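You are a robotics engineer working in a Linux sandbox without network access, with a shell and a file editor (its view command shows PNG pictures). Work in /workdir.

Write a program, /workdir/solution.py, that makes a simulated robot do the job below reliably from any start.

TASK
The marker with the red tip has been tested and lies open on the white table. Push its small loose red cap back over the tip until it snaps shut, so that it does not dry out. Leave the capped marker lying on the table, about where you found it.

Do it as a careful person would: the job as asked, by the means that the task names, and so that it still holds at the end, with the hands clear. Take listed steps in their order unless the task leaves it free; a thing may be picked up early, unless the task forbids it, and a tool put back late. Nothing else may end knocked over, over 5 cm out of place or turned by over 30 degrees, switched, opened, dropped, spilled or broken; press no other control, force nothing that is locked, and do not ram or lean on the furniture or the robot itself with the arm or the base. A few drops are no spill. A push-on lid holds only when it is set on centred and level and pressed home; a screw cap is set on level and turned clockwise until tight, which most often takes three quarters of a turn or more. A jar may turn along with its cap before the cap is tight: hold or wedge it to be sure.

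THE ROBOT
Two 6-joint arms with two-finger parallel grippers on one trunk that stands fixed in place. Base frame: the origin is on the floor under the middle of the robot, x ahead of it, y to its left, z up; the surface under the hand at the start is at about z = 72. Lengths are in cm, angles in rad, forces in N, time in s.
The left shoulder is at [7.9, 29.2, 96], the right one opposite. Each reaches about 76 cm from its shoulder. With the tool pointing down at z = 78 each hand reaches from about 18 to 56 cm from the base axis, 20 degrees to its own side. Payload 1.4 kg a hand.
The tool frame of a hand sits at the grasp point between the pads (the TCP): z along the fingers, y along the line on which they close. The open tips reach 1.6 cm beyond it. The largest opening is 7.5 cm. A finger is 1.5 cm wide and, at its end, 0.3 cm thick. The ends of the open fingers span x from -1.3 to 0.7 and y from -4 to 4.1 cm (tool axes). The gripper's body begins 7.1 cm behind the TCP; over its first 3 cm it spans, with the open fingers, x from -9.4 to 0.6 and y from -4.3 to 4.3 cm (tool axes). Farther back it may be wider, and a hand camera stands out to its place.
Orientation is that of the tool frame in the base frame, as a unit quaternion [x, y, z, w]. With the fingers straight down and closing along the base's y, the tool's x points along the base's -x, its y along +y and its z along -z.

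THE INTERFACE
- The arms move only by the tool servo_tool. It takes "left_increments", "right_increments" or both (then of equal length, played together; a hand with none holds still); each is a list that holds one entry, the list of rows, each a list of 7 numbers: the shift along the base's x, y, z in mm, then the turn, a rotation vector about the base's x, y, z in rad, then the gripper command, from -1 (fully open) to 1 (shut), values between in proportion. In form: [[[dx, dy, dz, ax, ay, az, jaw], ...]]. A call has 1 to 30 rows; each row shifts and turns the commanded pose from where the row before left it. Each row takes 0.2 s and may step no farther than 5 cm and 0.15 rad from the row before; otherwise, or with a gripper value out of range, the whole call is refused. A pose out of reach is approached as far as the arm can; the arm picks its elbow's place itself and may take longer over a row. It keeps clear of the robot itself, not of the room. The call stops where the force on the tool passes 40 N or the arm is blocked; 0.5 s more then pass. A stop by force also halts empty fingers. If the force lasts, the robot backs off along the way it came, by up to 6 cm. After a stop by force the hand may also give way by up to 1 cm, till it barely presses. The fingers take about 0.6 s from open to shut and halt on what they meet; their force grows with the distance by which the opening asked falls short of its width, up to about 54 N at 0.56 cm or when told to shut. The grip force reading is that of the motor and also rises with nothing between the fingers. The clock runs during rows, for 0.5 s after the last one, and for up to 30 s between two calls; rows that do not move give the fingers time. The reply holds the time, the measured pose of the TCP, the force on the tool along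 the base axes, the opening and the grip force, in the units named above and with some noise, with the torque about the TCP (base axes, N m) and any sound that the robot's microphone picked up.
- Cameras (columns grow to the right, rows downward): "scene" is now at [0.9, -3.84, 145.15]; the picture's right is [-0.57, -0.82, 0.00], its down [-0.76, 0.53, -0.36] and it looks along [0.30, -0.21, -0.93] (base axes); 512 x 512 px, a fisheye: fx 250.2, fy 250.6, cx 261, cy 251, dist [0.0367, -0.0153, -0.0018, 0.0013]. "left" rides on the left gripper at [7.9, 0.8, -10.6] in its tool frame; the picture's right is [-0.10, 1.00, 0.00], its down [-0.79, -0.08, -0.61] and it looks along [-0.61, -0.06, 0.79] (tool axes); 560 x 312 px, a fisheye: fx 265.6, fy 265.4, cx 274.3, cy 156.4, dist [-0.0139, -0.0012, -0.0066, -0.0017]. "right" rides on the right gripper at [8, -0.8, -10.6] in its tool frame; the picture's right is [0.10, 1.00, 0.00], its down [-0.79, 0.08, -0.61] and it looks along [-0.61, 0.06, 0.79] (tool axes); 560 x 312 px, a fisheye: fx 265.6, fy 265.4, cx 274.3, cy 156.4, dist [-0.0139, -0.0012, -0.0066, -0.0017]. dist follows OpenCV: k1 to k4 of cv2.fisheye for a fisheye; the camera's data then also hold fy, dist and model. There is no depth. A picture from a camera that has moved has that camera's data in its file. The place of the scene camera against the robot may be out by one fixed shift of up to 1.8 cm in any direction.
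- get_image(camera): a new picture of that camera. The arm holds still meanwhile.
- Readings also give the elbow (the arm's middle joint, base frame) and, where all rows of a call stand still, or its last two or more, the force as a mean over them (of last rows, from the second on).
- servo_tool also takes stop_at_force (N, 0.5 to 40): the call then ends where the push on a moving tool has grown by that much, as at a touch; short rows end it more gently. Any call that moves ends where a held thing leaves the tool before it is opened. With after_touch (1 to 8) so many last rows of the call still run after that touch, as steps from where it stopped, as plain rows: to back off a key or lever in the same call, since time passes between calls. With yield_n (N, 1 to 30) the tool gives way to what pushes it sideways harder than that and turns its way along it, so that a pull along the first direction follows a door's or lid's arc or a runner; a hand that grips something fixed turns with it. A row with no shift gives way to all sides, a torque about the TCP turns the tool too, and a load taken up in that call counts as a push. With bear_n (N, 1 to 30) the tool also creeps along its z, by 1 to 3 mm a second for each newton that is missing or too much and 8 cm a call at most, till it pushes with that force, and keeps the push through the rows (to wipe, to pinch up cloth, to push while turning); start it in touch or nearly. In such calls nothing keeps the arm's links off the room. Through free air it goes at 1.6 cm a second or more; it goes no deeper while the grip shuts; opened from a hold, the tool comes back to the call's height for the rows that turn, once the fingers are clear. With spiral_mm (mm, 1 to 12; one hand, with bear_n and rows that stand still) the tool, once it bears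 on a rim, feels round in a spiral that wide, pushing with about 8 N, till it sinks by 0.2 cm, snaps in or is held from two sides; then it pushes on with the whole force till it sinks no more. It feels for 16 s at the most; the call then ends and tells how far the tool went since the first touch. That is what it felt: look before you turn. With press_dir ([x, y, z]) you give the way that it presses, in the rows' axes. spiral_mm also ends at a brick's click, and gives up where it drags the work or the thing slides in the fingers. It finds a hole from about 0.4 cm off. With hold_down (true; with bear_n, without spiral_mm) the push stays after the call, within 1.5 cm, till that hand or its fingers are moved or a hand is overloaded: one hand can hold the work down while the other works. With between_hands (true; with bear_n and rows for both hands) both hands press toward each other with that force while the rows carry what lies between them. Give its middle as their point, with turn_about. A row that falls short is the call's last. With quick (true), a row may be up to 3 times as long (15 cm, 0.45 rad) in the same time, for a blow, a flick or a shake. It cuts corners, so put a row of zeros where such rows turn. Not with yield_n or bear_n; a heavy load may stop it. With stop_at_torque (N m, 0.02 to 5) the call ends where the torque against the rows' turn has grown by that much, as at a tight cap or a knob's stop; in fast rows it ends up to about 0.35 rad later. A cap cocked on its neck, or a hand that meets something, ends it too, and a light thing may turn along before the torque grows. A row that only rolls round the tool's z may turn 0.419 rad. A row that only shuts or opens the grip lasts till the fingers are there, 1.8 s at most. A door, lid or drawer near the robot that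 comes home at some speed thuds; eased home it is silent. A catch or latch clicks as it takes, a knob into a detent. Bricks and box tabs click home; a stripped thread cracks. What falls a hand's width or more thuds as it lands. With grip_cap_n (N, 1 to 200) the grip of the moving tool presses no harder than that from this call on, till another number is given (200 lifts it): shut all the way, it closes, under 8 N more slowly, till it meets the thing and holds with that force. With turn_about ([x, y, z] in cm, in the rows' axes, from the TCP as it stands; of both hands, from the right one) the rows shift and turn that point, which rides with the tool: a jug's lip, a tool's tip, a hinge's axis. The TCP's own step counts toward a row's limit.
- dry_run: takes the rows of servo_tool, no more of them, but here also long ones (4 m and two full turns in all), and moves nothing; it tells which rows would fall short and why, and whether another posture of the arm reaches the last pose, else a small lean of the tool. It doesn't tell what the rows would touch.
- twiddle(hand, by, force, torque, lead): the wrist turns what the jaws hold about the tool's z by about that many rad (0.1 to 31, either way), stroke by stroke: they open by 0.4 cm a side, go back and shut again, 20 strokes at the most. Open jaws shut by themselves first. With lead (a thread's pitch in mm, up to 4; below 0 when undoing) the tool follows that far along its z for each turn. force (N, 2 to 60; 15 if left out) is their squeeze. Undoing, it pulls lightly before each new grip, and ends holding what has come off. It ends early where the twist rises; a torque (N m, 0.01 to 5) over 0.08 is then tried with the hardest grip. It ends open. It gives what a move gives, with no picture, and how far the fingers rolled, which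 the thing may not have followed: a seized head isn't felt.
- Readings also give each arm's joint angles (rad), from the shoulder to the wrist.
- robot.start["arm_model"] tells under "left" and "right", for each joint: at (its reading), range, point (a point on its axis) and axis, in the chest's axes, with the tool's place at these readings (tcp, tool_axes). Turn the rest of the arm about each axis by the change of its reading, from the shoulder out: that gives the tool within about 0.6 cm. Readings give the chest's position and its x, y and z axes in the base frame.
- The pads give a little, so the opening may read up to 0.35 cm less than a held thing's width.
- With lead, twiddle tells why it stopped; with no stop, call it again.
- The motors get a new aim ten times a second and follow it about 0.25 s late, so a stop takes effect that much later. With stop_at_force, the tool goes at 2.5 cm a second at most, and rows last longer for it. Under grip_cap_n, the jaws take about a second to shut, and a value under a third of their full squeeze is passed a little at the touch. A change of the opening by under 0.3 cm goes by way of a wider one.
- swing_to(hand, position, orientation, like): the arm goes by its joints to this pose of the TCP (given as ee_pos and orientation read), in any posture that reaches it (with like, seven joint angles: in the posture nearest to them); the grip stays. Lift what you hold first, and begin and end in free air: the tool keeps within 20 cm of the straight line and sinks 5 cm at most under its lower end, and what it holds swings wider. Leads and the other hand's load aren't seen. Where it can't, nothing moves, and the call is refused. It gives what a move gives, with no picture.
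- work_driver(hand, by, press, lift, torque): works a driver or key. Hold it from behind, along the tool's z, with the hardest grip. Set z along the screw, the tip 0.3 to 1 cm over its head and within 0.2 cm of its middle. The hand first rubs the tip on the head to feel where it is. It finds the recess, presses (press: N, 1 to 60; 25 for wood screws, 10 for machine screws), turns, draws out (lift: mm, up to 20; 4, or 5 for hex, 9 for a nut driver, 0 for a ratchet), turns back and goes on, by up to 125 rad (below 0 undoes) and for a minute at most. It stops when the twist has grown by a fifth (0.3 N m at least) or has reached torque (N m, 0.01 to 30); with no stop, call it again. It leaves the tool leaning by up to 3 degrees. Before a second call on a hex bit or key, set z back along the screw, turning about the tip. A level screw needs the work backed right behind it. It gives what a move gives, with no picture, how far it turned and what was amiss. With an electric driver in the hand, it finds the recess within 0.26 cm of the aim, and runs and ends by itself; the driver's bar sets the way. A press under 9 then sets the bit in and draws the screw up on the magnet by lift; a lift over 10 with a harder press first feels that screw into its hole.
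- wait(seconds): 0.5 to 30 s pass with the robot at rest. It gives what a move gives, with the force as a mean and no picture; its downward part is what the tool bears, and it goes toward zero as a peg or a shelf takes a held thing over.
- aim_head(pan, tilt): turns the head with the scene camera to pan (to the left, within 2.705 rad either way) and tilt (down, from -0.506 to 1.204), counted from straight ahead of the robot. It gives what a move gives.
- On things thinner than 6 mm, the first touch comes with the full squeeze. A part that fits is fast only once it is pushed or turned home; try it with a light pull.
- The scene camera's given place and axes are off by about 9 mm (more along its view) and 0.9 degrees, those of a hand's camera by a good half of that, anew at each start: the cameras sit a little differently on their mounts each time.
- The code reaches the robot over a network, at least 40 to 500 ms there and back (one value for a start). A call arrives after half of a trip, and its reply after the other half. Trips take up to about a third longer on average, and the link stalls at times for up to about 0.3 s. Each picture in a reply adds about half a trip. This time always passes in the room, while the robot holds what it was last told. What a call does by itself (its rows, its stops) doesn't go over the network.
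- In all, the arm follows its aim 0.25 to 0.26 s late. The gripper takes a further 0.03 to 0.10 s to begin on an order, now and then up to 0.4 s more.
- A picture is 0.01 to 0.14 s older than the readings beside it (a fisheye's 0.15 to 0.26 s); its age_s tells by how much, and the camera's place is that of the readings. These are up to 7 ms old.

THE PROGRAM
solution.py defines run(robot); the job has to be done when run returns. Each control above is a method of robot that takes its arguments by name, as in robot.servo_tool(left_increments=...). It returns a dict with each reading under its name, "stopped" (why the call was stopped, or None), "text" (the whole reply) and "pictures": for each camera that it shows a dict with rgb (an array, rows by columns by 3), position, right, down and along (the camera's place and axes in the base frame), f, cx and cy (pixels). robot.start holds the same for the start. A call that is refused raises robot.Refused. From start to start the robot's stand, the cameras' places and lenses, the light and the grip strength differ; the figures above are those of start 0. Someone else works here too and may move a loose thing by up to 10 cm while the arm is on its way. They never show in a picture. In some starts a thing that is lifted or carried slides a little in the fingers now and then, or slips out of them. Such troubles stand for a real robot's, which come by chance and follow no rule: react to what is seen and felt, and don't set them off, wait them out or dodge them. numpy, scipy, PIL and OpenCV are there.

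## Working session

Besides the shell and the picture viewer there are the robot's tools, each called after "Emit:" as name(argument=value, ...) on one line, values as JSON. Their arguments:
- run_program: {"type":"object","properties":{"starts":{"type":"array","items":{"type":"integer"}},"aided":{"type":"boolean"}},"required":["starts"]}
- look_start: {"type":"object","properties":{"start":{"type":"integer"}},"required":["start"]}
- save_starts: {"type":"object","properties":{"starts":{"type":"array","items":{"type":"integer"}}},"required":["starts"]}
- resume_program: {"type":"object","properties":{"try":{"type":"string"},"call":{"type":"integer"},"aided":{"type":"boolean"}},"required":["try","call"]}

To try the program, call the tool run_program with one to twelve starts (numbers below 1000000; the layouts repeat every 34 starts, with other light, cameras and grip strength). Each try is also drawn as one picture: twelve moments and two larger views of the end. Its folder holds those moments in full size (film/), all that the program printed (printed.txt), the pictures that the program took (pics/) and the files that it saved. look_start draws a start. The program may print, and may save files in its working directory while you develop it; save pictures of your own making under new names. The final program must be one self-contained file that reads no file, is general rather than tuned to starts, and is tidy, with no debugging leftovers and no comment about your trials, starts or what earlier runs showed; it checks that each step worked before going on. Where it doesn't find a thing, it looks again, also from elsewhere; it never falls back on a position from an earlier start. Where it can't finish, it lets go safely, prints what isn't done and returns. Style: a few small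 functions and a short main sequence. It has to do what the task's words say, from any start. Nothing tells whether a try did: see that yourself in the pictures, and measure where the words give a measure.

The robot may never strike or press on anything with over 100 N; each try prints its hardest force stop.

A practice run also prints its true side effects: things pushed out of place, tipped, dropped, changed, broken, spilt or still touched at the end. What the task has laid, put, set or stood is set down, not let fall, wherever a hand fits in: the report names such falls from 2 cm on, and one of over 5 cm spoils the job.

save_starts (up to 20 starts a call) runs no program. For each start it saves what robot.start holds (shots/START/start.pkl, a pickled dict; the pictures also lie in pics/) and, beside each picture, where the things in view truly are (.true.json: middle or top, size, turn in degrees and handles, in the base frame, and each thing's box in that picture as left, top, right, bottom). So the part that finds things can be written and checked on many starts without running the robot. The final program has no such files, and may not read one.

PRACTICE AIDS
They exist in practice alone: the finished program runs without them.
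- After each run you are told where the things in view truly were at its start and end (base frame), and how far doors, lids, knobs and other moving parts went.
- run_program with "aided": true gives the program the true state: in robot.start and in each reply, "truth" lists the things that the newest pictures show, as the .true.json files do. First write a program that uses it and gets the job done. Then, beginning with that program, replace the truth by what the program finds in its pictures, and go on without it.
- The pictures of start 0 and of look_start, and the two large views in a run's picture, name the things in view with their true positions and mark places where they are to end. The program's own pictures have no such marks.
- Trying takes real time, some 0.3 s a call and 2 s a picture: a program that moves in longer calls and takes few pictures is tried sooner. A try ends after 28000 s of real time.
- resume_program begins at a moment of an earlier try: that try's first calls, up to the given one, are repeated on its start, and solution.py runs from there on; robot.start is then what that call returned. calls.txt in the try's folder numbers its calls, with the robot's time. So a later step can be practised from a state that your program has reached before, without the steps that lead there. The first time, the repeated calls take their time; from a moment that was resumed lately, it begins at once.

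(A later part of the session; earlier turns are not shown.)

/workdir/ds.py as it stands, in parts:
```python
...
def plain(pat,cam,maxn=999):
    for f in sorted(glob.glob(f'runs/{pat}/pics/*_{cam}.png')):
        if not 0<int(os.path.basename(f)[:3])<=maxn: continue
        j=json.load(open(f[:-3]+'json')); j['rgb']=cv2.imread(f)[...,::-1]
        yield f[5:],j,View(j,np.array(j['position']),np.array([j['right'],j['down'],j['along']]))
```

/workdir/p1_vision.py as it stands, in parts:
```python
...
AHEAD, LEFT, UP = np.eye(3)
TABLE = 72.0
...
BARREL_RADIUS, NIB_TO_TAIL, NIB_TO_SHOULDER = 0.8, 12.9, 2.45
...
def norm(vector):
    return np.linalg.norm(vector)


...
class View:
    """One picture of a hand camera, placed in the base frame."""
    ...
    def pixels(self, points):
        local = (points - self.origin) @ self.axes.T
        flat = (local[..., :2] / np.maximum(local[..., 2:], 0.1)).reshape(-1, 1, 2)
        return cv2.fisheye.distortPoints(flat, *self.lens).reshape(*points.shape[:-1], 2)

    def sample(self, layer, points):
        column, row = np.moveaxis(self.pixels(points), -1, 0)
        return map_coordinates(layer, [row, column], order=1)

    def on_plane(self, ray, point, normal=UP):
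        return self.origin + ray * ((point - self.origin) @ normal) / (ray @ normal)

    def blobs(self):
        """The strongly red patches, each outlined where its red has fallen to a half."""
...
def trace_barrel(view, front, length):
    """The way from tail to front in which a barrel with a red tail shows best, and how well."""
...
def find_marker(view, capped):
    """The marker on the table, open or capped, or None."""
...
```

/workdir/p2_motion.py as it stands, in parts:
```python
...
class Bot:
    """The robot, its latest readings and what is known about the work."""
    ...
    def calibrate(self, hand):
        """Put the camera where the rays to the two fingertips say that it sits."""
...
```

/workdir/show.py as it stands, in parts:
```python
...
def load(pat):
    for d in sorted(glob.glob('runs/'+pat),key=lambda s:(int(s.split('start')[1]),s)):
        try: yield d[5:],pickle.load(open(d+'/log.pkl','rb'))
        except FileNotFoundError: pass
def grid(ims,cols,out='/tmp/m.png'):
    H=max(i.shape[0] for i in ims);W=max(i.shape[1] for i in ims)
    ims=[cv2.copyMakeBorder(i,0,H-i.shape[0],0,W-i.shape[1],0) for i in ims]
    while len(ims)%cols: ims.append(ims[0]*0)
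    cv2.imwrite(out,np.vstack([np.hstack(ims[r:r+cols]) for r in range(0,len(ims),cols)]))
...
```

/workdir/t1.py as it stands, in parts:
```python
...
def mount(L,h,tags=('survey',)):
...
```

```bash
cd /workdir; cat p2_motion.py; cat build.sh; cat ds.py rp.py show.py v4.py
```

```text
def find_nib(view, near, within):
    """The ray to the nib-sized blob that passes nearest to a point, or None."""
    sight = near - view.origin
    rays = [blob.ray for blob in view.blobs() if 0.25 < blob.span * norm(sight) < 1.0]
    ray = max(rays, key=lambda ray: ray @ sight, default=None)
    return ray if ray is not None and norm(np.cross(ray, sight)) < within else None


def find_cap_blob(view, near, within):
    """The cap-sized blob that lies nearest to a point, or None."""
    sight = near - view.origin
    blobs = [blob for blob in view.blobs() if 1.3 < blob.span * norm(sight) < 5.0]
    blob = max(blobs, key=lambda blob: blob.ray @ sight, default=None)
    return blob if blob is not None and norm(np.cross(blob.ray, sight)) < within else None


def mouth(cap):
    return cap.place + CAP_HALF * cap.axis


# ---------------------------------------------------------------- the robot

class Bot:
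    """The robot, its latest readings and what is known about the work."""

    def __init__(self, robot):
        self.robot, self.readings = robot, robot.start
        self.opening = {"left": WIDE, "right": WIDE}
        self.held = {}  # hand: the thing in its tool frame
        self.found_at = {}  # hand: the pose in which it puts its thing back
        self.mismatch = np.zeros(3)  # what the cameras add to the offset that the readings give
        self.snapped = False
        self.mount, self.mount_score, self.open_pictures = {}, {}, {}
        for hand in self.opening:
            picture, (place, rotation) = robot.start["pictures"][hand], self.pose(hand)
            axes = np.array([picture["right"], picture["down"], picture["along"]])
            self.mount[hand] = (picture["position"] - place) @ rotation, axes @ rotation
            self.mount_score[hand], self.open_pictures[hand] = 0.8, [picture]

    def pose(self, hand):
        rotation = Rotation.from_quat(self.readings[hand + "_orientation"]).as_matrix()
        return np.array(self.readings[hand + "_ee_pos"]), rotation

    def way_to(self, hand, place, rotation):
        """The shift and the rotation vector that lead to a pose."""
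        now, turned = self.pose(hand)
        return place - now, Rotation.from_matrix(rotation @ turned.T).as_rotvec()

    def listen(self, reply):
        """The cap snaps as it shuts and pops as it comes off."""
        for sound in re.findall(r"\b(snap|pop)\b", " ".join(re.findall("heard:.*", reply["text"]))):
            self.snapped = sound == "snap"

    def play(self, hand, steps, **options):
        """Run steps (a shift in cm and a rotation vector each) and check what the hands hold."""
        jaw = 1 - 2 * self.opening[hand] / WIDE
        rows = [[*(10 * step[:3]).tolist(), *step[3:].tolist(), jaw] for step in steps]
        for first in range(0, len(rows), 30):
            options[hand + "_increments"] = [rows[first:first + 30]]
            self.readings = self.robot.servo_tool(**options)
            self.listen(self.readings)
            for holder in list(self.held):
                if self.readings[holder + "_grip_width"] < 1.0:
                    del self.held[holder]
                    raise Trouble(f"the {holder} hand has lost the {WORK[holder]}")
            if self.readings["stopped"]:
                raise Trouble(f"the {hand} hand was stopped: {self.readings['stopped']}")

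    def shift(self, hand, shift, spin=np.zeros(3), pace=2.0, **options):
        count = int(max(norm(shift) / pace, norm(spin) / 0.12)) + 1
        self.play(hand, [np.r_[shift, spin] / count] * count + [np.zeros(6)], **options)

    def move(self, hand, place, rotation, pace=2.0, corrections=0):
        """Go to a pose; each correction takes up what the soft joints have left over."""
        spin, fingers = self.way_to(hand, place, rotation)[1], self.pose(hand)[1][:, 2]
        if abs(spin @ fingers) > 2:  # a long roll made while leaning would swing the wrist too wide
            self.shift(hand, np.zeros(3), fingers * (spin @ fingers))
        for _ in range(1 + corrections):
            self.shift(hand, *self.way_to(hand, place, rotation), pace)
            shift, spin = self.way_to(hand, place, rotation)
            if norm(shift) < 0.15:
                break
        if norm(shift) > 3 or norm(spin) > 0.3:
            raise Trouble(f"the {hand} hand cannot reach {place.round(1)}")

    def set_fingers(self, hand, opening):
        self.opening[hand] = opening
        self.play(hand, np.zeros((4, 6)))

    def touch_down(self, hand):
        self.play(hand, np.zeros((8, 6)), bear_n=2, press_dir=[0, 0, -1])

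    def look(self, hand):
        """Take a picture; the first few with open fingers also calibrate the camera."""
        reply = self.robot.get_image(camera=hand)
        self.listen(reply)
        picture = reply["pictures"][hand]
        if self.opening[hand] == WIDE and len(self.open_pictures[hand]) < 6:
            self.open_pictures[hand].append(picture)
            self.calibrate(hand)
        (place, rotation), (origin, axes) = self.pose(hand), self.mount[hand]
        return View(picture, place + rotation @ origin, axes @ rotation.T)

    def calibrate(self, hand):
        """Put the camera where the rays to the two fingertips say that it sits."""
        view = View(self.open_pictures[hand][0], *self.mount[hand])
        tips, score = find_fingertips(self.open_pictures[hand], hand, view.pixels(FINGERTIPS))
        if score > self.mount_score[hand]:
            across = [np.eye(3) - np.outer(ray, ray) for ray in view.rays(tips)]
            origin = np.linalg.solve(sum(across), sum(a @ tip for a, tip in zip(across, FINGERTIPS)))
            self.mount[hand], self.mount_score[hand] = (origin, view.axes), score

    def hold(self, hand, thing):
        place, rotation = self.pose(hand)
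        self.held[hand] = Thing((thing.place - place) @ rotation, thing.axis @ rotation)

    def in_hand(self, hand):
        (place, rotation), thing = self.pose(hand), self.held[hand]
        return Thing(place + rotation @ thing.place, rotation @ thing.axis)


# ---------------------------------------------------------------- picking up and putting down

def pointing_down(camera_side, lean=0.0):
    """Fingers down, then leaned by some degrees toward the side away from the camera."""
    x = unit(camera_side * [1, 1, 0])
    return np.column_stack([x, np.cross(-UP, x), -UP]) @ turn(LEFT, -lean)


def grasp_for_marker(marker):
    """The right hand's pose, leaned back where its camera would meet the robot's body."""
    crowding = 20.3 - (marker.place + 4 * marker.axis)[0]
    rotation = pointing_down(marker.axis, -np.clip(3.5 * crowding, 0, 28))
    return marker.place - GRIP_BEHIND_NIB * marker.axis + 0.8 * UP, rotation


def plan_for_cap(cap):
    """The left hand's rotation for taking the cap, and for letting go of it again (or None).

    A cap that does not stand on its mouth is put right step by step: laid on its side,
    turned broadside to the arm, stood up.
    """
    inward = (SHOULDER["left"] - cap.place) * [1, 1, 0]
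    stretch = max(norm(inward) - 45, 0)
    if cap.axis[2] < -0.7:
        return pointing_down(inward, np.clip(7.5 + 2.5 * stretch, 20, 40)), None
    if cap.axis[2] > 0.7:
        return pointing_down(turn(UP, 45) @ inward, 45), pointing_down(turn(UP, 80) @ inward, -32)
    heading = np.degrees(np.arctan2(np.cross(inward, cap.axis)[2], inward @ cap.axis))
    broadside = np.copysign(102, heading)
    if abs(heading - broadside) < 16 and stretch < 3:
        return pointing_down(cap.axis, -32), pointing_down(turn(UP, 0.45 * broadside) @ inward, 45)
    lean = turn(unit(np.cross(UP, inward)), min(2.5 * stretch, 20))
    rotation = lean @ pointing_down(cap.axis * np.sign(cap.axis @ inward))
    return rotation, turn(UP, broadside - heading) @ rotation


def grasp_for_cap(cap):
    rotation = plan_for_cap(cap)[0]
    if abs(cap.axis[2]) > 0.7:
        return cap.place + 1.1 * UP, rotation
    return cap.place - 1.2 * rotation[:, 2] + 0.3 * UP, rotation


def search(bot, hand, find):
    """Look down on the table from one place after another."""
    bot.opening[hand] = WIDE
    for x, y in LOOKOUTS[hand]:
        bot.shift(hand, *bot.way_to(hand, [x, y, TABLE + 16], pointing_down(-AHEAD, -10)), pace=3)
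        thing = find(bot.look(hand))
        if thing:
            return thing
    raise Trouble(f"the {WORK[hand]} is not found on the table")


def approach(bot, hand, find, grasp_for):
    """Come down over a thing, looking again on the way in case it has been moved."""
    thing, clearance = search(bot, hand, find), HIGH
    for _ in range(8):
        (place, rotation), low = grasp_for(thing), clearance == LOW
        bot.opening[hand] = NARROW if low else WIDE
        bot.move(hand, place - clearance * rotation[:, 2], rotation, corrections=int(low))
        seen = find(bot.look(hand))
        stayed = seen and norm(seen.place - thing.place) < clearance / 3 and seen.axis @ thing.axis > 0.98
        if low and stayed:
            return seen
        if low:
            bot.shift(hand, (LOW - HIGH) * rotation[:, 2])
        thing, clearance = seen or search(bot, hand, find), LOW if stayed else HIGH
    raise Trouble(f"the {hand} hand does not get over the {WORK[hand]}")


def close_on(bot, hand, thing):
    """Shut the fingers, make sure of the hold, and lift."""
    bot.set_fingers(hand, 0)
    if not 1.2 < bot.readings[hand + "_grip_width"] < 1.9:
        bot.set_fingers(hand, NARROW)
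        raise Trouble(f"the {hand} hand has missed the {WORK[hand]}")
    bot.hold(hand, thing)
    bot.held[hand].place[1] = bot.held[hand].axis[1] = 0  # the fingers have centred it
    if hand == "left" or hand not in bot.found_at:  # the marker goes back to its first place
        bot.found_at[hand] = bot.pose(hand)
    bot.shift(hand, 3.5 * UP, pace=1)


def see_held_cap(bot, view):
    """Renew the cap's place in the left hand by its mouth end; the other may lie in shadow."""
    guess = bot.in_hand("left")
    blob = find_cap_blob(view, guess.place, 2.0)
    if blob:
        along = blob.outline @ guess.axis
        front = blob._replace(outline=blob.outline[along > np.percentile(along, 60)])
        guess = Thing(guess.place - 0.5 * unit(guess.axis - blob.ray * (blob.ray @ guess.axis)), guess.axis)
        frame = np.column_stack([blob.ray, *np.linalg.svd(blob.ray[None])[2][1:]])
        cap, misfit = fit_cap(view, front, guess, frame, (0.3, 2, 2), (0.2, 0.2, 0.2))
        if np.median(abs(misfit)) < 1.0:
            bot.hold("left", cap)
            return cap
    raise Trouble("the cap is not seen in the left hand")


def see_held_marker(bot, view):
    """Renew the nib's place in the right hand."""
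    guess, (place, rotation) = bot.in_hand("right"), bot.pose("right")
    ray = find_nib(view, guess.place, 1.5)
    if ray is None:
        raise Trouble("the nib is not seen in the right hand")
    down = np.cross(guess.axis, rotation[:, 1])
    bot.hold("right", Thing(view.on_plane(ray, place + 0.8 * down, down), guess.axis))


def take_cap(bot):
    """Take the cap by its top, standing it on its mouth first if need be."""
    park(bot, "right")
    for _ in range(6):
        cap = approach(bot, "left", find_cap, grasp_for_cap)
        note("cap", place=cap.place, axis=cap.axis)
        bot.move("left", *grasp_for_cap(cap), pace=0.7, corrections=2)
        if abs(cap.axis[2]) < 0.7:
            bot.touch_down("left")
        close_on(bot, "left", cap)
        release = plan_for_cap(cap)[1]
        if release is None:
            return
        put_down(bot, "left", TURNING_SPOT, release)
    raise Trouble("the cap does not stand up")


def take_marker(bot):
    """Take the marker by its barrel, with the fingertips on the table."""
    park(bot, "left")
    marker = approach(bot, "right", partial(find_marker, capped=bot.snapped), grasp_for_marker)
    place, rotation = grasp_for_marker(marker)
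    bot.move("right", place + 0.4 * UP, rotation, pace=0.7, corrections=1)
    bot.touch_down("right")
    close_on(bot, "right", marker)


def park(bot, hand):
    """Bring a hand to its own side: low if it holds the cap, else high."""
    if hand in bot.held:
        bot.move(hand, np.array([33, 16, TABLE + 6]), pointing_down(-AHEAD, 20))
        return
    if bot.pose(hand)[0][2] < TABLE + 8:
        bot.shift(hand, 7 * UP)
    bot.move(hand, np.array([33, 16 if hand == "left" else -26, TABLE + 18]), pointing_down(-AHEAD))


def put_down(bot, hand, place, rotation):
    """Lower the held thing until it touches the table, let go and draw back."""
    bot.move(hand, place + 3 * UP, rotation, corrections=1)
    bot.move(hand, place + 0.5 * UP, rotation, pace=0.7, corrections=1)
    bot.touch_down(hand)
    del bot.held[hand]
    bot.set_fingers(hand, NARROW)
    bot.shift(hand, -8 * rotation[:, 2], pace=1)


def put_back(bot, hand):
    if hand in bot.held:
        park(bot, "left" if hand == "right" else "right")
        put_down(bot, hand, *bot.found_at[hand])


# ---------------------------------------------------------------- capping

def aligning(axis, along, closing):
    """The hand's rotation that turns a held axis along one way and the tool's y along another."""
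    return Rotation.align_vectors([along, closing], [axis, LEFT])[0].as_matrix()


def present(bot):
    """Raise the nib to the meeting place and bring the cap before it, well apart."""
    see_held_marker(bot, bot.look("right"))
    see_held_cap(bot, bot.look("left"))
    nib, cap = bot.held["right"], bot.held["left"]
    rotation = turn(ACROSS, -2) @ aligning(nib.axis, LINE, -ACROSS)
    bot.move("right", MEETING - rotation @ nib.place, rotation, corrections=1)
    rotation = aligning(cap.axis, -LINE, -NORMAL)
    bot.move("left", MEETING + FAR * LINE - rotation @ mouth(cap), rotation, corrections=1)


def offset(bot):
    """Where the cap's mouth is from the nib, as (gap, aside, height)."""
    return (mouth(bot.in_hand("left")) - bot.in_hand("right").place) @ FRAME + bot.mismatch


def sight_nib(bot):
    """Look at the nib from the left hand and tell by how much the offset is out."""
    view = bot.look("left")
    sight = mouth(see_held_cap(bot, view)) - FRAME @ offset(bot) - view.origin
    ray = find_nib(view, view.origin + sight, 4.0)
    if ray is None:
        raise Trouble("the left camera does not see the nib")
    return (sight - ray * (ray @ sight)) @ FRAME


def sight_cap(bot, view):
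    """Correct gap and aside by the right camera. Returns the cap, or None if it is not seen."""
    nib, height = bot.in_hand("right"), offset(bot)[2]
    blob = find_cap_blob(view, nib.place + 1.5 * nib.axis, 3.5)
    if blob is None:
        return None
    outline = blob.outline[np.linalg.norm(np.cross(blob.outline, nib.place - view.origin), axis=1) > 0.5]
    points = np.array([view.on_plane(ray, nib.place + height * NORMAL, NORMAL) for ray in outline])
    front = points[points @ LINE < (points @ LINE).min() + 0.5]
    guess = Thing(front.mean(axis=0) + CAP_HALF * nib.axis, -nib.axis)
    cap, misfit = fit_cap(view, blob._replace(outline=outline), guess, FRAME, (2, 2, 0.05), (1, 2, 10))
    if np.mean(abs(misfit) < 0.8) < 0.4:
        return None
    bot.mismatch[:2] += ((mouth(cap) - nib.place) @ FRAME - offset(bot))[:2]
    return cap


def shift_mouth(bot, shift, spin):
    """Move the cap, turning it about its mouth."""
    pivot = mouth(bot.in_hand("left")) - bot.pose("left")[0]
    bot.shift("left", shift, spin, turn_about=pivot.tolist())


def steer(bot, gap, stride):
    """Advance the cap until this gap is left, keeping it on the line by the readings."""
    for _ in range(2 + int(max(offset(bot)[0] - gap + 0.6, 0) / stride)):
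        error = offset(bot)
        note("steer", e=error)
        if error[0] < gap + stride / 2:
            return
        sideways = np.clip(0.7 * error[1:], -0.6 * stride, 0.6 * stride)
        bot.shift("left", -FRAME @ np.r_[stride, sideways])
    raise Trouble("the cap catches on the tip")


def meet(bot):
    """Feel the way toward the nib until both cameras have had their say on the offset."""
    bot.mismatch = np.zeros(3)
    bot.mismatch += sight_nib(bot)
    for gap in (3.8, 2.8, 1.8, 0.8):
        steer(bot, gap, 0.5)
        if sight_cap(bot, bot.look("right")):
            return
    raise Trouble("the right camera does not see the cap")


def line_up(bot):
    """Turn the cap onto the marker's line and bring its mouth a little before the nib.

    The left camera tells the height, and from two distances the pitch; the right one the rest.
    """
    spin = np.zeros(3)
    for attempt in range(6):
        shift_mouth(bot, FRAME @ ([FAR + 1.5, 0, 0] - offset(bot)), spin)
        steer(bot, FAR, 0.5)
        bot.mismatch[2] += sight_nib(bot)[2]
        far = offset(bot)[0]
        steer(bot, NEAR + 0.7, 0.5)
        drift = sight_nib(bot)[2] / (far - offset(bot)[0])
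        bot.mismatch[2] += drift * far
        steer(bot, NEAR, 0.25)
        view = bot.look("right")
        see_held_marker(bot, view)
        cap = sight_cap(bot, view)
        if cap is None:
            raise Trouble("the right camera does not see the cap")
        pitch, yaw = drift - bot.in_hand("left").axis @ NORMAL, -cap.axis @ ACROSS
        note("line", offset=offset(bot), mis=bot.mismatch, yaw=np.degrees(yaw), pitch=np.degrees(pitch), drift=np.degrees(drift))
        if norm(offset(bot) - [NEAR, 0, 0]) < 0.5 and max(abs(yaw), abs(pitch)) < 0.025 + 0.005 * attempt:
            return
        spin = pitch * ACROSS - yaw * NORMAL
    raise Trouble("cap and marker do not come into line")


def slide_on(bot):
    """Slide the cap over the nib, up to the marker's shoulder."""
    for gap in (0.8, 0.1, -0.7, -1.4, -2.1):
        steer(bot, gap, 0.25)
        before = offset(bot)  # dev
        sight_cap(bot, bot.look("right"))
        note("slide", seen=norm(offset(bot) - before) > 0, offset=offset(bot), change=offset(bot) - before)


def press_home(bot):
    """Push until the cap snaps, rocking it if need be, and ease off again."""
    pushed = -offset(bot)[0] - NIB_TO_SHOULDER
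    while not bot.snapped and pushed < MOST_PUSH:
        bot.shift("left", -0.3 * LINE, pace=0.15)
        pushed += 0.3
    note("pushed", over=pushed, snapped=bot.snapped, offset=offset(bot))
    lean = np.zeros(3)
    for step in range(1, 17):
        if bot.snapped:
            break
        goal = 0.01 * step * (turn(LINE, 60 * step) @ ACROSS)
        shift_mouth(bot, np.zeros(3), goal - lean)
        lean = goal
        note("rock", step=step, snapped=bot.snapped, offset=offset(bot))
    bot.shift("left", max(pushed, 0) * LINE, pace=0.3)
    if not bot.snapped:
        raise Trouble("the cap does not snap shut")


def put_cap_on(bot):
    """Bring cap and marker together; if that fails, draw the cap clear of the nib."""
    present(bot)
    try:
        meet(bot)
        line_up(bot)
        slide_on(bot)
        press_home(bot)
    except Trouble:
        if not bot.snapped:
            bot.shift("left", 6 * LINE, pace=0.5)
        raise


def release_cap(bot):
    del bot.held["left"]
    bot.set_fingers("left", NARROW)
    bot.shift("left", 7 * LINE, pace=1)


def check_marker(bot):
    """Make sure that the marker lies where it was found, with its cap on."""
    find = partial(find_marker, capped=True)
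    marker = find(bot.look("right")) or search(bot, "right", find)
    (place, rotation), (home, heading) = grasp_for_marker(marker), bot.found_at["right"]
    note("check", off=place - home, turn=np.degrees(np.arccos(rotation[:, 0] @ heading[:, 0])))
    if norm(place - home) > 3 or rotation[:, 0] @ heading[:, 0] < 0.95:
        raise Trouble("the marker does not lie where it was found")


# ---------------------------------------------------------------- the job

def do_job(bot):
    """Do what is still left to do. Each try at capping begins with empty hands."""
    if not bot.snapped:
        put_back(bot, "right")
        put_back(bot, "left")
        take_cap(bot)
        take_marker(bot)
        put_cap_on(bot)
    if "left" in bot.held:
        release_cap(bot)
    if "right" not in bot.held:
        take_marker(bot)
    put_back(bot, "right")
    check_marker(bot)


def give_up(bot):
    """Lay down what the hands hold and tell what is not done."""
    for hand in ("right", "left"):
        try:
            put_back(bot, hand)
            park(bot, hand)
        except (Trouble, bot.robot.Refused) as trouble:
            print(f"The {hand} hand could not get clear: {trouble}.")
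    if bot.snapped:
        print("Not done: the marker is capped, but not known to lie where it was found.")
    else:
        print("Not done: the marker is not capped.")


def run(robot):
    bot = Bot(robot)
    for _ in range(6):
        try:
            do_job(bot)
            print("The marker is capped and lies where it was found.")
            return
        except (Trouble, robot.Refused) as trouble:
            print(f"Setback: {trouble}.")
    give_up(bot)
#!/bin/bash
cd /workdir
if [ "$1" = dev ]; then cat p1_vision.py p2_motion.py p3_dev.py $2 > solution.py; else cat p1_vision.py p2_motion.py | grep -v '^ *note(\|# dev$' > solution.py; fi
python -c "import ast;ast.parse(open('solution.py').read())"
"""dataset of views (calibrated) from logs and plain run folders"""
from rp import *
import json,os
def views(pats,cam,tagok):
    for pat in pats:
      for n,L in load(pat):
        b=Bot(Fake(L))
        for i,x in enumerate(L):
            if 'cam' not in x or x['cam']!=cam: continue
            if x['state'][cam+'_grip_width']>7.3 and len(b.open_pictures[cam])<6: b.open_pictures[cam].append(x['pictures'][cam]); b.calibrate(cam)
            if not tagok(x['tag']): continue
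            b.readings=x['state']; (p,Q),(o,ax)=b.pose(cam),b.mount[cam]
            yield f'{n} {i+1}',x,View(x['pictures'][cam],p+Q@o,ax@Q.T)
def plain(pat,cam,maxn=999):
    for f in sorted(glob.glob(f'runs/{pat}/pics/*_{cam}.png')):
        if not 0<int(os.path.basename(f)[:3])<=maxn: continue
        j=json.load(open(f[:-3]+'json')); j['rgb']=cv2.imread(f)[...,::-1]
        yield f[5:],j,View(j,np.array(j['position']),np.array([j['right'],j['down'],j['along']]))
"""replay a logged run through the current code (as far as calls agree), with hooks"""
import sys,pickle,numpy as np,cv2
from show import *
src=open('p1_vision.py').read()+open('p2_motion.py').read()
G={}; exec(compile(src,'sol','exec'),G); globals().update({k:v for k,v in G.items() if not k.startswith('__')})
G['note']=lambda *a,**k:None
class End(BaseException): pass
class Fake:
    Refused=ValueError
    def __init__(s,L): s.L=L; s.i=0; s.start=L[0]
    def nxt(s,key):
        s.i+=1
        if s.i>=len(s.L) or key not in s.L[s.i]: raise End
        return s.L[s.i]
    def servo_tool(s,**k): return s.nxt('call')
    def get_image(s,camera): return s.nxt('cam')
def draw(r,v,blob,cap,sc=3,txt='',half=50):
    c=v.pixels(v.origin+blob.ray*10); x0,y0=int(c[0])-half,max(int(c[1])-half,0)
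    im=bgr(r['pictures'][r['cam']]['rgb'],(x0,y0,x0+2*half,y0+2*half),sc,txt)
    f=lambda P:((v.pixels(P)-[x0,y0]+.5)*sc-.5).round().astype(int)
    for p in f(v.origin+blob.outline*10): cv2.circle(im,tuple(map(int,p)),1,(0,255,0),-1)
    if cap:
        a=unit(np.cross(cap.axis,[.3,.5,.8]));b=np.cross(cap.axis,a);t=np.linspace(0,6.283,40)[:,None]
        P=np.vstack([cap.place+s*CAP_HALF*cap.axis+(CAP_RADIUS if s>0 else CAP_TOP_RADIUS)*(a*np.cos(t)+b*np.sin(t)) for s in(-1,1)])
        cv2.polylines(im,[cv2.convexHull(f(P).astype(np.int32))],True,(255,255,0),1)
    return im
import sys,pickle,glob,numpy as np,cv2
def load(pat):
    for d in sorted(glob.glob('runs/'+pat),key=lambda s:(int(s.split('start')[1]),s)):
        try: yield d[5:],pickle.load(open(d+'/log.pkl','rb'))
        except FileNotFoundError: pass
def grid(ims,cols,out='/tmp/m.png'):
    H=max(i.shape[0] for i in ims);W=max(i.shape[1] for i in ims)
    ims=[cv2.copyMakeBorder(i,0,H-i.shape[0],0,W-i.shape[1],0) for i in ims]
    while len(ims)%cols: ims.append(ims[0]*0)
    cv2.imwrite(out,np.vstack([np.hstack(ims[r:r+cols]) for r in range(0,len(ims),cols)]))
def bgr(rgb,box=None,sc=1,txt='',gain=True):
    im=rgb[...,::-1].astype(np.float32)
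    if gain: im=im*220/np.percentile(im,95)
    if box: im=im[box[1]:box[3],box[0]:box[2]]
    im=np.ascontiguousarray(np.clip(cv2.resize(im,None,fx=sc,fy=sc,interpolation=cv2.INTER_CUBIC),0,255).astype(np.uint8))
    cv2.putText(im,txt,(3,14),0,0.45,(0,255,255),1); return im
from show import *
import sys
ims=[]
for a in sys.argv[1:]:
    d,idx=a.split(':')
    for i in idx.split(','):
        f=glob.glob(f'runs/{d}/pics/{i}_*.png')[0]
        ims.append(bgr(cv2.imread(f)[...,::-1],(100,0,460,312),1,f"{d[4:]} {f.split('/')[-1]}"))
grid(ims,4)
```

```bash
cd /workdir; ls runs/023_start31009 runs/023_start31009/pics; cat runs/023_start31009/printed.txt; cut -c1-200 runs/023_start31009/calls.txt | head -80
```

```text
runs/023_start31009:
calls.txt
film
film.png
pics
printed.txt
solution.py

runs/023_start31009/pics:
000_left.json
000_left.png
000_right.json
000_right.png
000_scene.json
000_scene.png
003_left.json
003_left.png
006_left.json
006_left.png
009_left.json
009_left.png
017_right.json
017_right.png
036_left.json
036_left.png
039_left.json
039_left.png
042_left.json
042_left.png
052_right.json
052_right.png
071_left.json
071_left.png
073_left.json
073_left.png
077_left.json
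077_left.png
085_right.json
085_right.png
103_left.json
103_left.png
105_left.json
105_left.png
108_left.json
108_left.png
115_right.json
115_right.png
132_left.json
132_left.png
135_left.json
135_left.png
138_left.json
138_left.png
147_right.json
147_right.png
164_left.json
164_left.png
166_left.json
166_left.png
169_left.json
169_left.png
176_right.json
176_right.png
Setback: the right hand cannot reach [ 39.4 -10.3  80.6].
Setback: the right hand cannot reach [ 39.4 -10.2  80.6].
Setback: the right hand cannot reach [ 39.3 -10.3  80.6].
Setback: the right hand cannot reach [ 39.4 -10.3  80.6].
Setback: the right hand cannot reach [ 39.5 -10.2  80.6].
Setback: the right hand cannot reach [ 39.4 -10.2  80.6].
Not done: the marker is not capped.
1 1.8 s servo_tool
2 3.5 s servo_tool
3 3.8 s get_image
4 6.5 s servo_tool
5 6.7 s get_image
6 8.3 s servo_tool
7 9.4 s servo_tool
8 9.7 s get_image
9 11.9 s servo_tool
10 13.6 s servo_tool
11 15.3 s servo_tool
12 17.8 s servo_tool
13 19.7 s servo_tool
14 20.0 s get_image
15 25.6 s servo_tool
16 26.5 s servo_tool
17 32.1 s servo_tool
18 34.6 s servo_tool
19 37.1 s servo_tool
20 38.2 s servo_tool
21 39.9 s servo_tool
22 41.0 s servo_tool
23 43.4 s servo_tool
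24 45.5 s servo_tool
25 48.1 s servo_tool
26 49.2 s servo_tool
27 51.5 s servo_tool
28 51.7 s get_image
29 54.4 s servo_tool
30 54.5 s get_image
31 56.2 s servo_tool
32 57.3 s servo_tool
33 57.5 s get_image
34 59.8 s servo_tool
35 60.9 s servo_tool
36 62.0 s servo_tool
37 63.8 s servo_tool
38 65.5 s servo_tool
39 68.0 s servo_tool
40 69.9 s servo_tool
41 70.1 s get_image
42 75.8 s servo_tool
43 76.7 s servo_tool
44 82.2 s servo_tool
45 84.8 s servo_tool
46 87.3 s servo_tool
47 88.4 s servo_tool
48 90.1 s servo_tool
49 91.2 s servo_tool
50 93.5 s servo_tool
51 95.7 s servo_tool
52 98.4 s servo_tool
53 99.5 s servo_tool
54 101.9 s servo_tool
55 102.1 s get_image
56 104.7 s servo_tool
57 105.0 s get_image
58 106.5 s servo_tool
59 107.6 s servo_tool
60 107.9 s get_image
61 110.2 s servo_tool
62 111.9 s servo_tool
63 113.6 s servo_tool
64 116.4 s servo_tool
65 118.3 s servo_tool
66 118.5 s get_image
67 124.2 s servo_tool
68 125.1 s servo_tool
69 130.6 s servo_tool
70 133.1 s servo_tool
71 135.7 s servo_tool
72 136.8 s servo_tool
73 138.5 s servo_tool
74 139.6 s servo_tool
75 142.0 s servo_tool
76 144.1 s servo_tool
77 146.7 s servo_tool
78 147.8 s servo_tool
79 150.2 s servo_tool
80 150.4 s get_image
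```

```bash
cd /workdir; cat > t20.py <<'EOF'
from ds import *
ims=[]
for n,j,v in plain('023_start31009','right'):
    print(n, np.round(v.origin,1))
    for blob in v.blobs():
        front=v.on_plane(blob.ray,(TABLE+BARREL_RADIUS)*UP)
        size=blob.span*norm(front-v.origin)
        axis,score=trace_barrel(v,front,NIB_TO_TAIL)
        print('   ',front.round(1),'size %.2f'%size,'axis',axis.round(2),'score %.3f'%score,'red %.2f'%v.sample(v.redness,front[None])[0], v.pixels(front[None]).round())
    ims.append(bgr(j['rgb'],None,2,n,gain=True))
grid(ims[:2],1)
EOF
python t20.py
```

```text
023_start31009/pics/017_right.png [ 24.9 -13.1  99.6]
    [30.6 -9.8 72.8] size 0.57 axis [-1.    0.07  0.  ] score 0.378 red 0.45 [[297.  82.]]
    [35.7 18.4 72.8] size 3.05 axis [ 0.07 -1.    0.  ] score 0.015 red 0.54 [[477. 150.]]
    [ 43.8 -44.   72.8] size 2.98 axis [-0.17 -0.98  0.  ] score 0.010 red 0.18 [[ 58. 164.]]
    [ 46.6 -48.4  72.8] size 3.86 axis [-1.    0.03  0.  ] score 0.014 red 0.61 [[ 46. 175.]]
    [ 43.  -10.3  72.8] size 1.04 axis [ 1.   -0.02  0.  ] score 0.313 red 0.25 [[278. 182.]]
023_start31009/pics/052_right.png [ 24.9 -12.9  99.5]
    [30.6 -9.7 72.8] size 0.33 axis [-1.    0.05  0.  ] score 0.369 red 0.48 [[298.  82.]]
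    [35.6 18.7 72.8] size 2.59 axis [ 0.05 -1.    0.  ] score 0.044 red 0.56 [[480. 151.]]
    [ 43.8 -44.   72.8] size 2.90 axis [-0.19 -0.98  0.  ] score 0.017 red 0.21 [[ 59. 163.]]
    [ 46.6 -48.4  72.8] size 3.79 axis [-1.   -0.03  0.  ] score 0.026 red 0.63 [[ 47. 174.]]
    [ 43.  -10.3  72.8] size 0.88 axis [ 1.   -0.03  0.  ] score 0.295 red 0.26 [[279. 182.]]
023_start31009/pics/085_right.png [ 25.  -13.   99.5]
    [30.7 -9.8 72.8] size 0.49 axis [-1.    0.03  0.  ] score 0.365 red 0.45 [[297.  82.]]
    [35.6 18.7 72.8] size 2.97 axis [-0. -1.  0.] score 0.035 red 0.54 [[480. 150.]]
    [ 44.  -44.   72.8] size 3.48 axis [-0.14 -0.99  0.  ] score 0.018 red 0.18 [[ 58. 165.]]
    [ 46.6 -48.4  72.8] size 3.83 axis [-1.   -0.09  0.  ] score 0.006 red 0.62 [[ 47. 176.]]
    [ 43.  -10.4  72.8] size 0.94 axis [ 1.   -0.03  0.  ] score 0.304 red 0.23 [[278. 183.]]
023_start31009/pics/115_right.png [ 25.  -13.2  99.6]
    [30.6 -9.8 72.8] size 0.57 axis [-1.    0.07  0.  ] score 0.368 red 0.46 [[297.  82.]]
    [35.5 18.5 72.8] size 3.15 axis [-0.48  0.87  0.  ] score 0.009 red 0.56 [[478. 148.]]
    [ 43.6 -44.2  72.8] size 2.98 axis [-0.19 -0.98  0.  ] score 0.017 red 0.21 [[ 57. 162.]]
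    [ 46.6 -48.4  72.8] size 3.90 axis [-1.   -0.05  0.  ] score 0.033 red 0.62 [[ 46. 175.]]
    [ 43.1 -10.3  72.8] size 0.73 axis [ 1.   -0.02  0.  ] score 0.304 red 0.22 [[279. 182.]]
023_start31009/pics/147_right.png [ 25.  -13.1  99.6]
    [30.7 -9.8 72.8] size 0.52 axis [-1.    0.05  0.  ] score 0.371 red 0.44 [[299.  81.]]
    [35.4 19.3 72.8] size 3.67 axis [-0.02 -1.    0.  ] score 0.050 red 0.58 [[484. 149.]]
    [ 43.8 -44.   72.8] size 2.84 axis [-0.21 -0.98  0.  ] score 0.015 red 0.21 [[ 60. 161.]]
    [ 46.6 -48.4  72.8] size 3.84 axis [ 0.95 -0.33  0.  ] score 0.012 red 0.60 [[ 48. 173.]]
    [ 43.1 -10.3  72.8] size 0.92 axis [ 1.   -0.02  0.  ] score 0.295 red 0.24 [[281. 181.]]
023_start31009/pics/176_right.png [ 24.9 -13.2  99.6]
    [30.6 -9.7 72.8] size 0.65 axis [-1.    0.05  0.  ] score 0.363 red 0.46 [[298.  82.]]
    [35.6 19.1 72.8] size 3.30 axis [ 0.03 -1.    0.  ] score 0.046 red 0.59 [[480. 151.]]
    [ 43.9 -43.9  72.8] size 3.12 axis [-0.19 -0.98  0.  ] score 0.034 red 0.20 [[ 58. 163.]]
    [ 46.6 -48.3  72.8] size 3.80 axis [-1.    0.05  0.  ] score 0.040 red 0.60 [[ 46. 174.]]
    [ 43.  -10.3  72.8] size 0.94 axis [ 1.   -0.02  0.  ] score 0.305 red 0.23 [[279. 182.]]
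```

View /tmp/m.png

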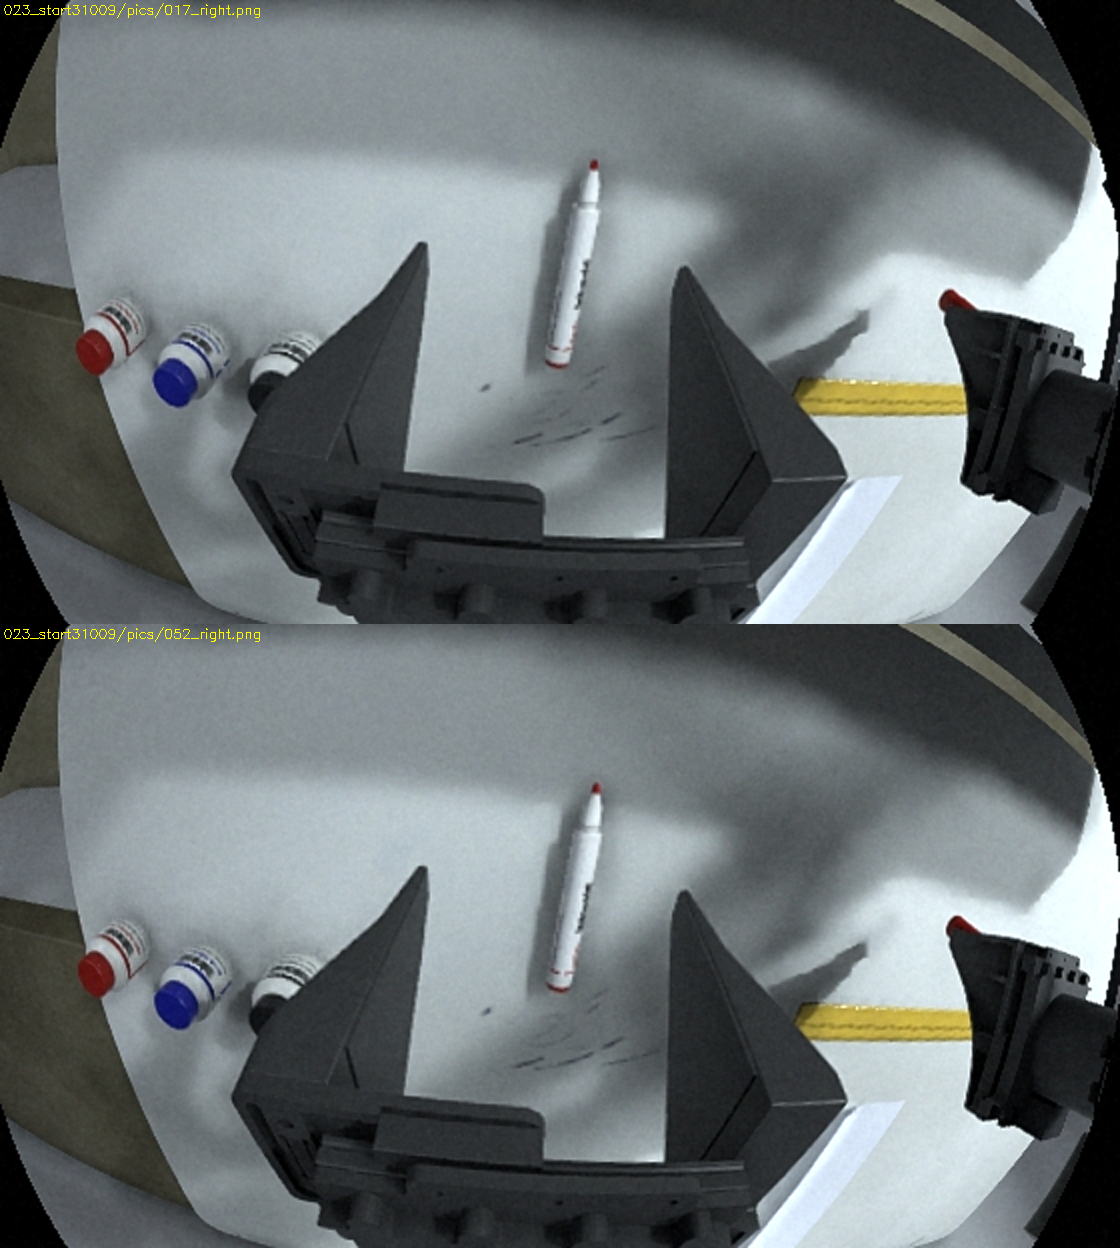

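```bash
cd /workdir; cat runs/023_start31009/pics/017_right.json; echo; cat runs/023_start31009/pics/000_right.json; echo; cat >> ds.py <<'EOF'
def calibrated(run,cam,maxn=999):
    """views of a clean run, with the calibration redone (tool frame taken from the nominal mount)"""
    o0={'right':[8,-0.8,-10.6],'left':[7.9,0.8,-10.6]}[cam]
    s=1 if cam=='right' else -1
    ax0=np.array([[0.10*s,1,0],[-0.79,0.08*s,-0.61],[-0.61,0.06*s,0.79]])
    u,_,vt=np.linalg.svd(ax0); ax0=u@vt
    b=Bot.__new__(Bot); b.mount={cam:(np.array(o0,float),ax0)}; b.mount_score={cam:0.8}; b.open_pictures={cam:[]}
    for f in sorted(glob.glob(f'runs/{run}/pics/*_{cam}.png')):
        k=int(os.path.basename(f)[:3])
        if k>maxn: break
        j=json.load(open(f[:-3]+'json')); j['rgb']=np.ascontiguousarray(cv2.imread(f)[...,::-1])
        axes=np.array([j['right'],j['down'],j['along']]); Q=(ax0.T@axes).T; p=np.array(j['position'])-Q@o0
        if len(b.open_pictures[cam])<2:
            b.open_pictures[cam].append(j)
            if k: b.calibrate(cam)
        if k: 
            j['mount']=b.mount[cam][0]; j['mscore']=b.mount_score[cam]; j['tcp']=p
            yield f[5:],j,View(j,p+Q@b.mount[cam][0],axes)
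EOF
cat > t20.py <<'EOF'
from ds import *
ims=[]
for n,j,v in calibrated('023_start31009','right'):
    print(n, np.round(v.origin,1), j['mount'].round(2), j['mscore'], j['tcp'].round(1))
    for blob in v.blobs():
        front=v.on_plane(blob.ray,(TABLE+BARREL_RADIUS)*UP)
        size=blob.span*norm(front-v.origin)
        axis,score=trace_barrel(v,front,NIB_TO_TAIL)
        if size<2: print('   ',front.round(1),'size %.2f'%size,'axis',axis.round(2),'score %.3f'%score,'red %.2f'%v.sample(v.redness,front[None])[0], v.pixels(front[None]).round())
    print(find_marker(v,False))
EOF
python t20.py
```

```text
{"position": [24.93, -13.07, 99.62], "right": [-0.1009, 0.9948, 0.0149], "down": [0.8735, 0.0814, 0.4799], "along": [0.4761, 0.0614, -0.8772], "f": 265.6, "cx": 274.3, "cy": 156.4, "fy": 265.4, "dist": [-0.0139, -0.0012, -0.0066, -0.0017], "model": "fisheye", "age_s": 0.239}
{"position": [27.91, -17.54, 101.37], "right": [-0.0952, 0.9955, 0.0086], "down": [0.7844, 0.0697, 0.6163], "along": [0.6128, 0.0654, -0.7876], "f": 265.6, "cx": 274.3, "cy": 156.4, "fy": 265.4, "dist": [-0.0139, -0.0012, -0.0066, -0.0017], "model": "fisheye", "age_s": 0.253}
023_start31009/pics/017_right.png [ 24.6 -13.2 100.6] [  8.48  -0.93 -11.48] 0.8840351104736328 [ 31.2 -12.3  87.9]
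    [30.5 -9.8 72.8] size 0.59 axis [-1.    0.07  0.  ] score 0.417 red 0.45 [[297.  82.]]
    [ 43.3 -10.4  72.8] size 1.08 axis [ 1.   -0.02  0.  ] score 0.355 red 0.25 [[278. 182.]]
Thing(place=array([30.50615971, -9.79214124, 72.8       ]), axis=array([-0.99756405,  0.06975647,  0.        ]))
023_start31009/pics/052_right.png [ 24.6 -13.1 100.5] [  8.48  -0.93 -11.48] 0.8840351104736328 [ 31.2 -12.2  87.8]
    [30.5 -9.7 72.8] size 0.34 axis [-1.    0.07  0.  ] score 0.360 red 0.48 [[298.  82.]]
    [ 43.3 -10.4  72.8] size 0.91 axis [ 1.   -0.03  0.  ] score 0.328 red 0.26 [[279. 182.]]
Thing(place=array([30.48904459, -9.73961092, 72.8       ]), axis=array([-0.99756405,  0.06975647,  0.        ]))
023_start31009/pics/085_right.png [ 24.6 -13.2 100.5] [  8.48  -0.93 -11.48] 0.8840351104736328 [ 31.2 -12.3  87.8]
    [30.5 -9.8 72.8] size 0.51 axis [-1.    0.07  0.  ] score 0.393 red 0.45 [[297.  82.]]
    [ 43.3 -10.4  72.8] size 0.97 axis [ 1.   -0.03  0.  ] score 0.358 red 0.23 [[278. 183.]]
Thing(place=array([30.53245886, -9.78199835, 72.8       ]), axis=array([-0.99756405,  0.06975647,  0.        ]))
023_start31009/pics/115_right.png [ 24.6 -13.3 100.6] [  8.48  -0.93 -11.48] 0.8840351104736328 [ 31.2 -12.3  87.9]
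    [30.5 -9.8 72.8] size 0.59 axis [-1.    0.07  0.  ] score 0.403 red 0.46 [[297.  82.]]
    [ 43.4 -10.3  72.8] size 0.75 axis [ 1.   -0.02  0.  ] score 0.346 red 0.22 [[279. 182.]]
Thing(place=array([30.51407368, -9.78932044, 72.8       ]), axis=array([-0.99756405,  0.06975647,  0.        ]))
023_start31009/pics/147_right.png [ 24.6 -13.2 100.5] [  8.48  -0.93 -11.48] 0.8840351104736328 [ 31.3 -12.4  87.9]
    [30.5 -9.8 72.8] size 0.54 axis [-1.    0.07  0.  ] score 0.405 red 0.44 [[299.  81.]]
    [ 43.4 -10.3  72.8] size 0.95 axis [ 1.   -0.02  0.  ] score 0.337 red 0.24 [[281. 181.]]
Thing(place=array([30.5474551 , -9.77727742, 72.8       ]), axis=array([-0.99756405,  0.06975647,  0.        ]))
023_start31009/pics/176_right.png [ 24.6 -13.4 100.6] [  8.48  -0.93 -11.48] 0.8840351104736328 [ 31.2 -12.4  87.9]
    [30.5 -9.8 72.8] size 0.67 axis [-1.    0.07  0.  ] score 0.391 red 0.46 [[298.  82.]]
    [ 43.3 -10.3  72.8] size 0.97 axis [ 1.   -0.02  0.  ] score 0.344 red 0.23 [[279. 182.]]
Thing(place=array([30.47076017, -9.76062598, 72.8       ]), axis=array([-0.99756405,  0.06975647,  0.        ]))
```

```bash
cd /workdir; ls runs | tail -60 | tr '\n' ' '; cat > t21.py <<'EOF'
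from ds import *
for n,L in load('020_*'):
    xs=[x for x in L if x.get('cam')=='right']
    fs=sorted(glob.glob(f'runs/{n}/pics/*_right.png'))[1:]
    print(n,len(xs),len(fs))
    for x,f in list(zip(xs,fs))[:3]:
        a=x['pictures']['right']['rgb']; b=cv2.imread(f)[...,::-1]
        print(f,a.shape,a.dtype,np.abs(a.astype(int)-b).max())
EOF
python t21.py; diff runs/023_start31009/solution.py clean_v2.py && echo same
```

```text
015_start101 015_start1010 015_start202 015_start303 015_start404 015_start505 015_start606 015_start707 015_start808 015_start909 016_start0 016_start1 016_start2 016_start3 017_start0 017_start1 017_start2 017_start3 017_start4 017_start5 018_start0 018_start1 018_start2 018_start3 018_start4 018_start7 019_start0 019_start1 019_start2 019_start3 020_start0 020_start4 021_start0 021_start2 021_start4 021_start5 022_start20000 022_start20001 022_start20002 022_start20003 022_start20004 022_start20005 022_start20006 022_start20007 022_start20008 022_start20009 022_start20010 022_start20011 023_start31000 023_start31001 023_start31002 023_start31003 023_start31004 023_start31005 023_start31006 023_start31007 023_start31008 023_start31009 023_start31010 023_start31011 same
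```

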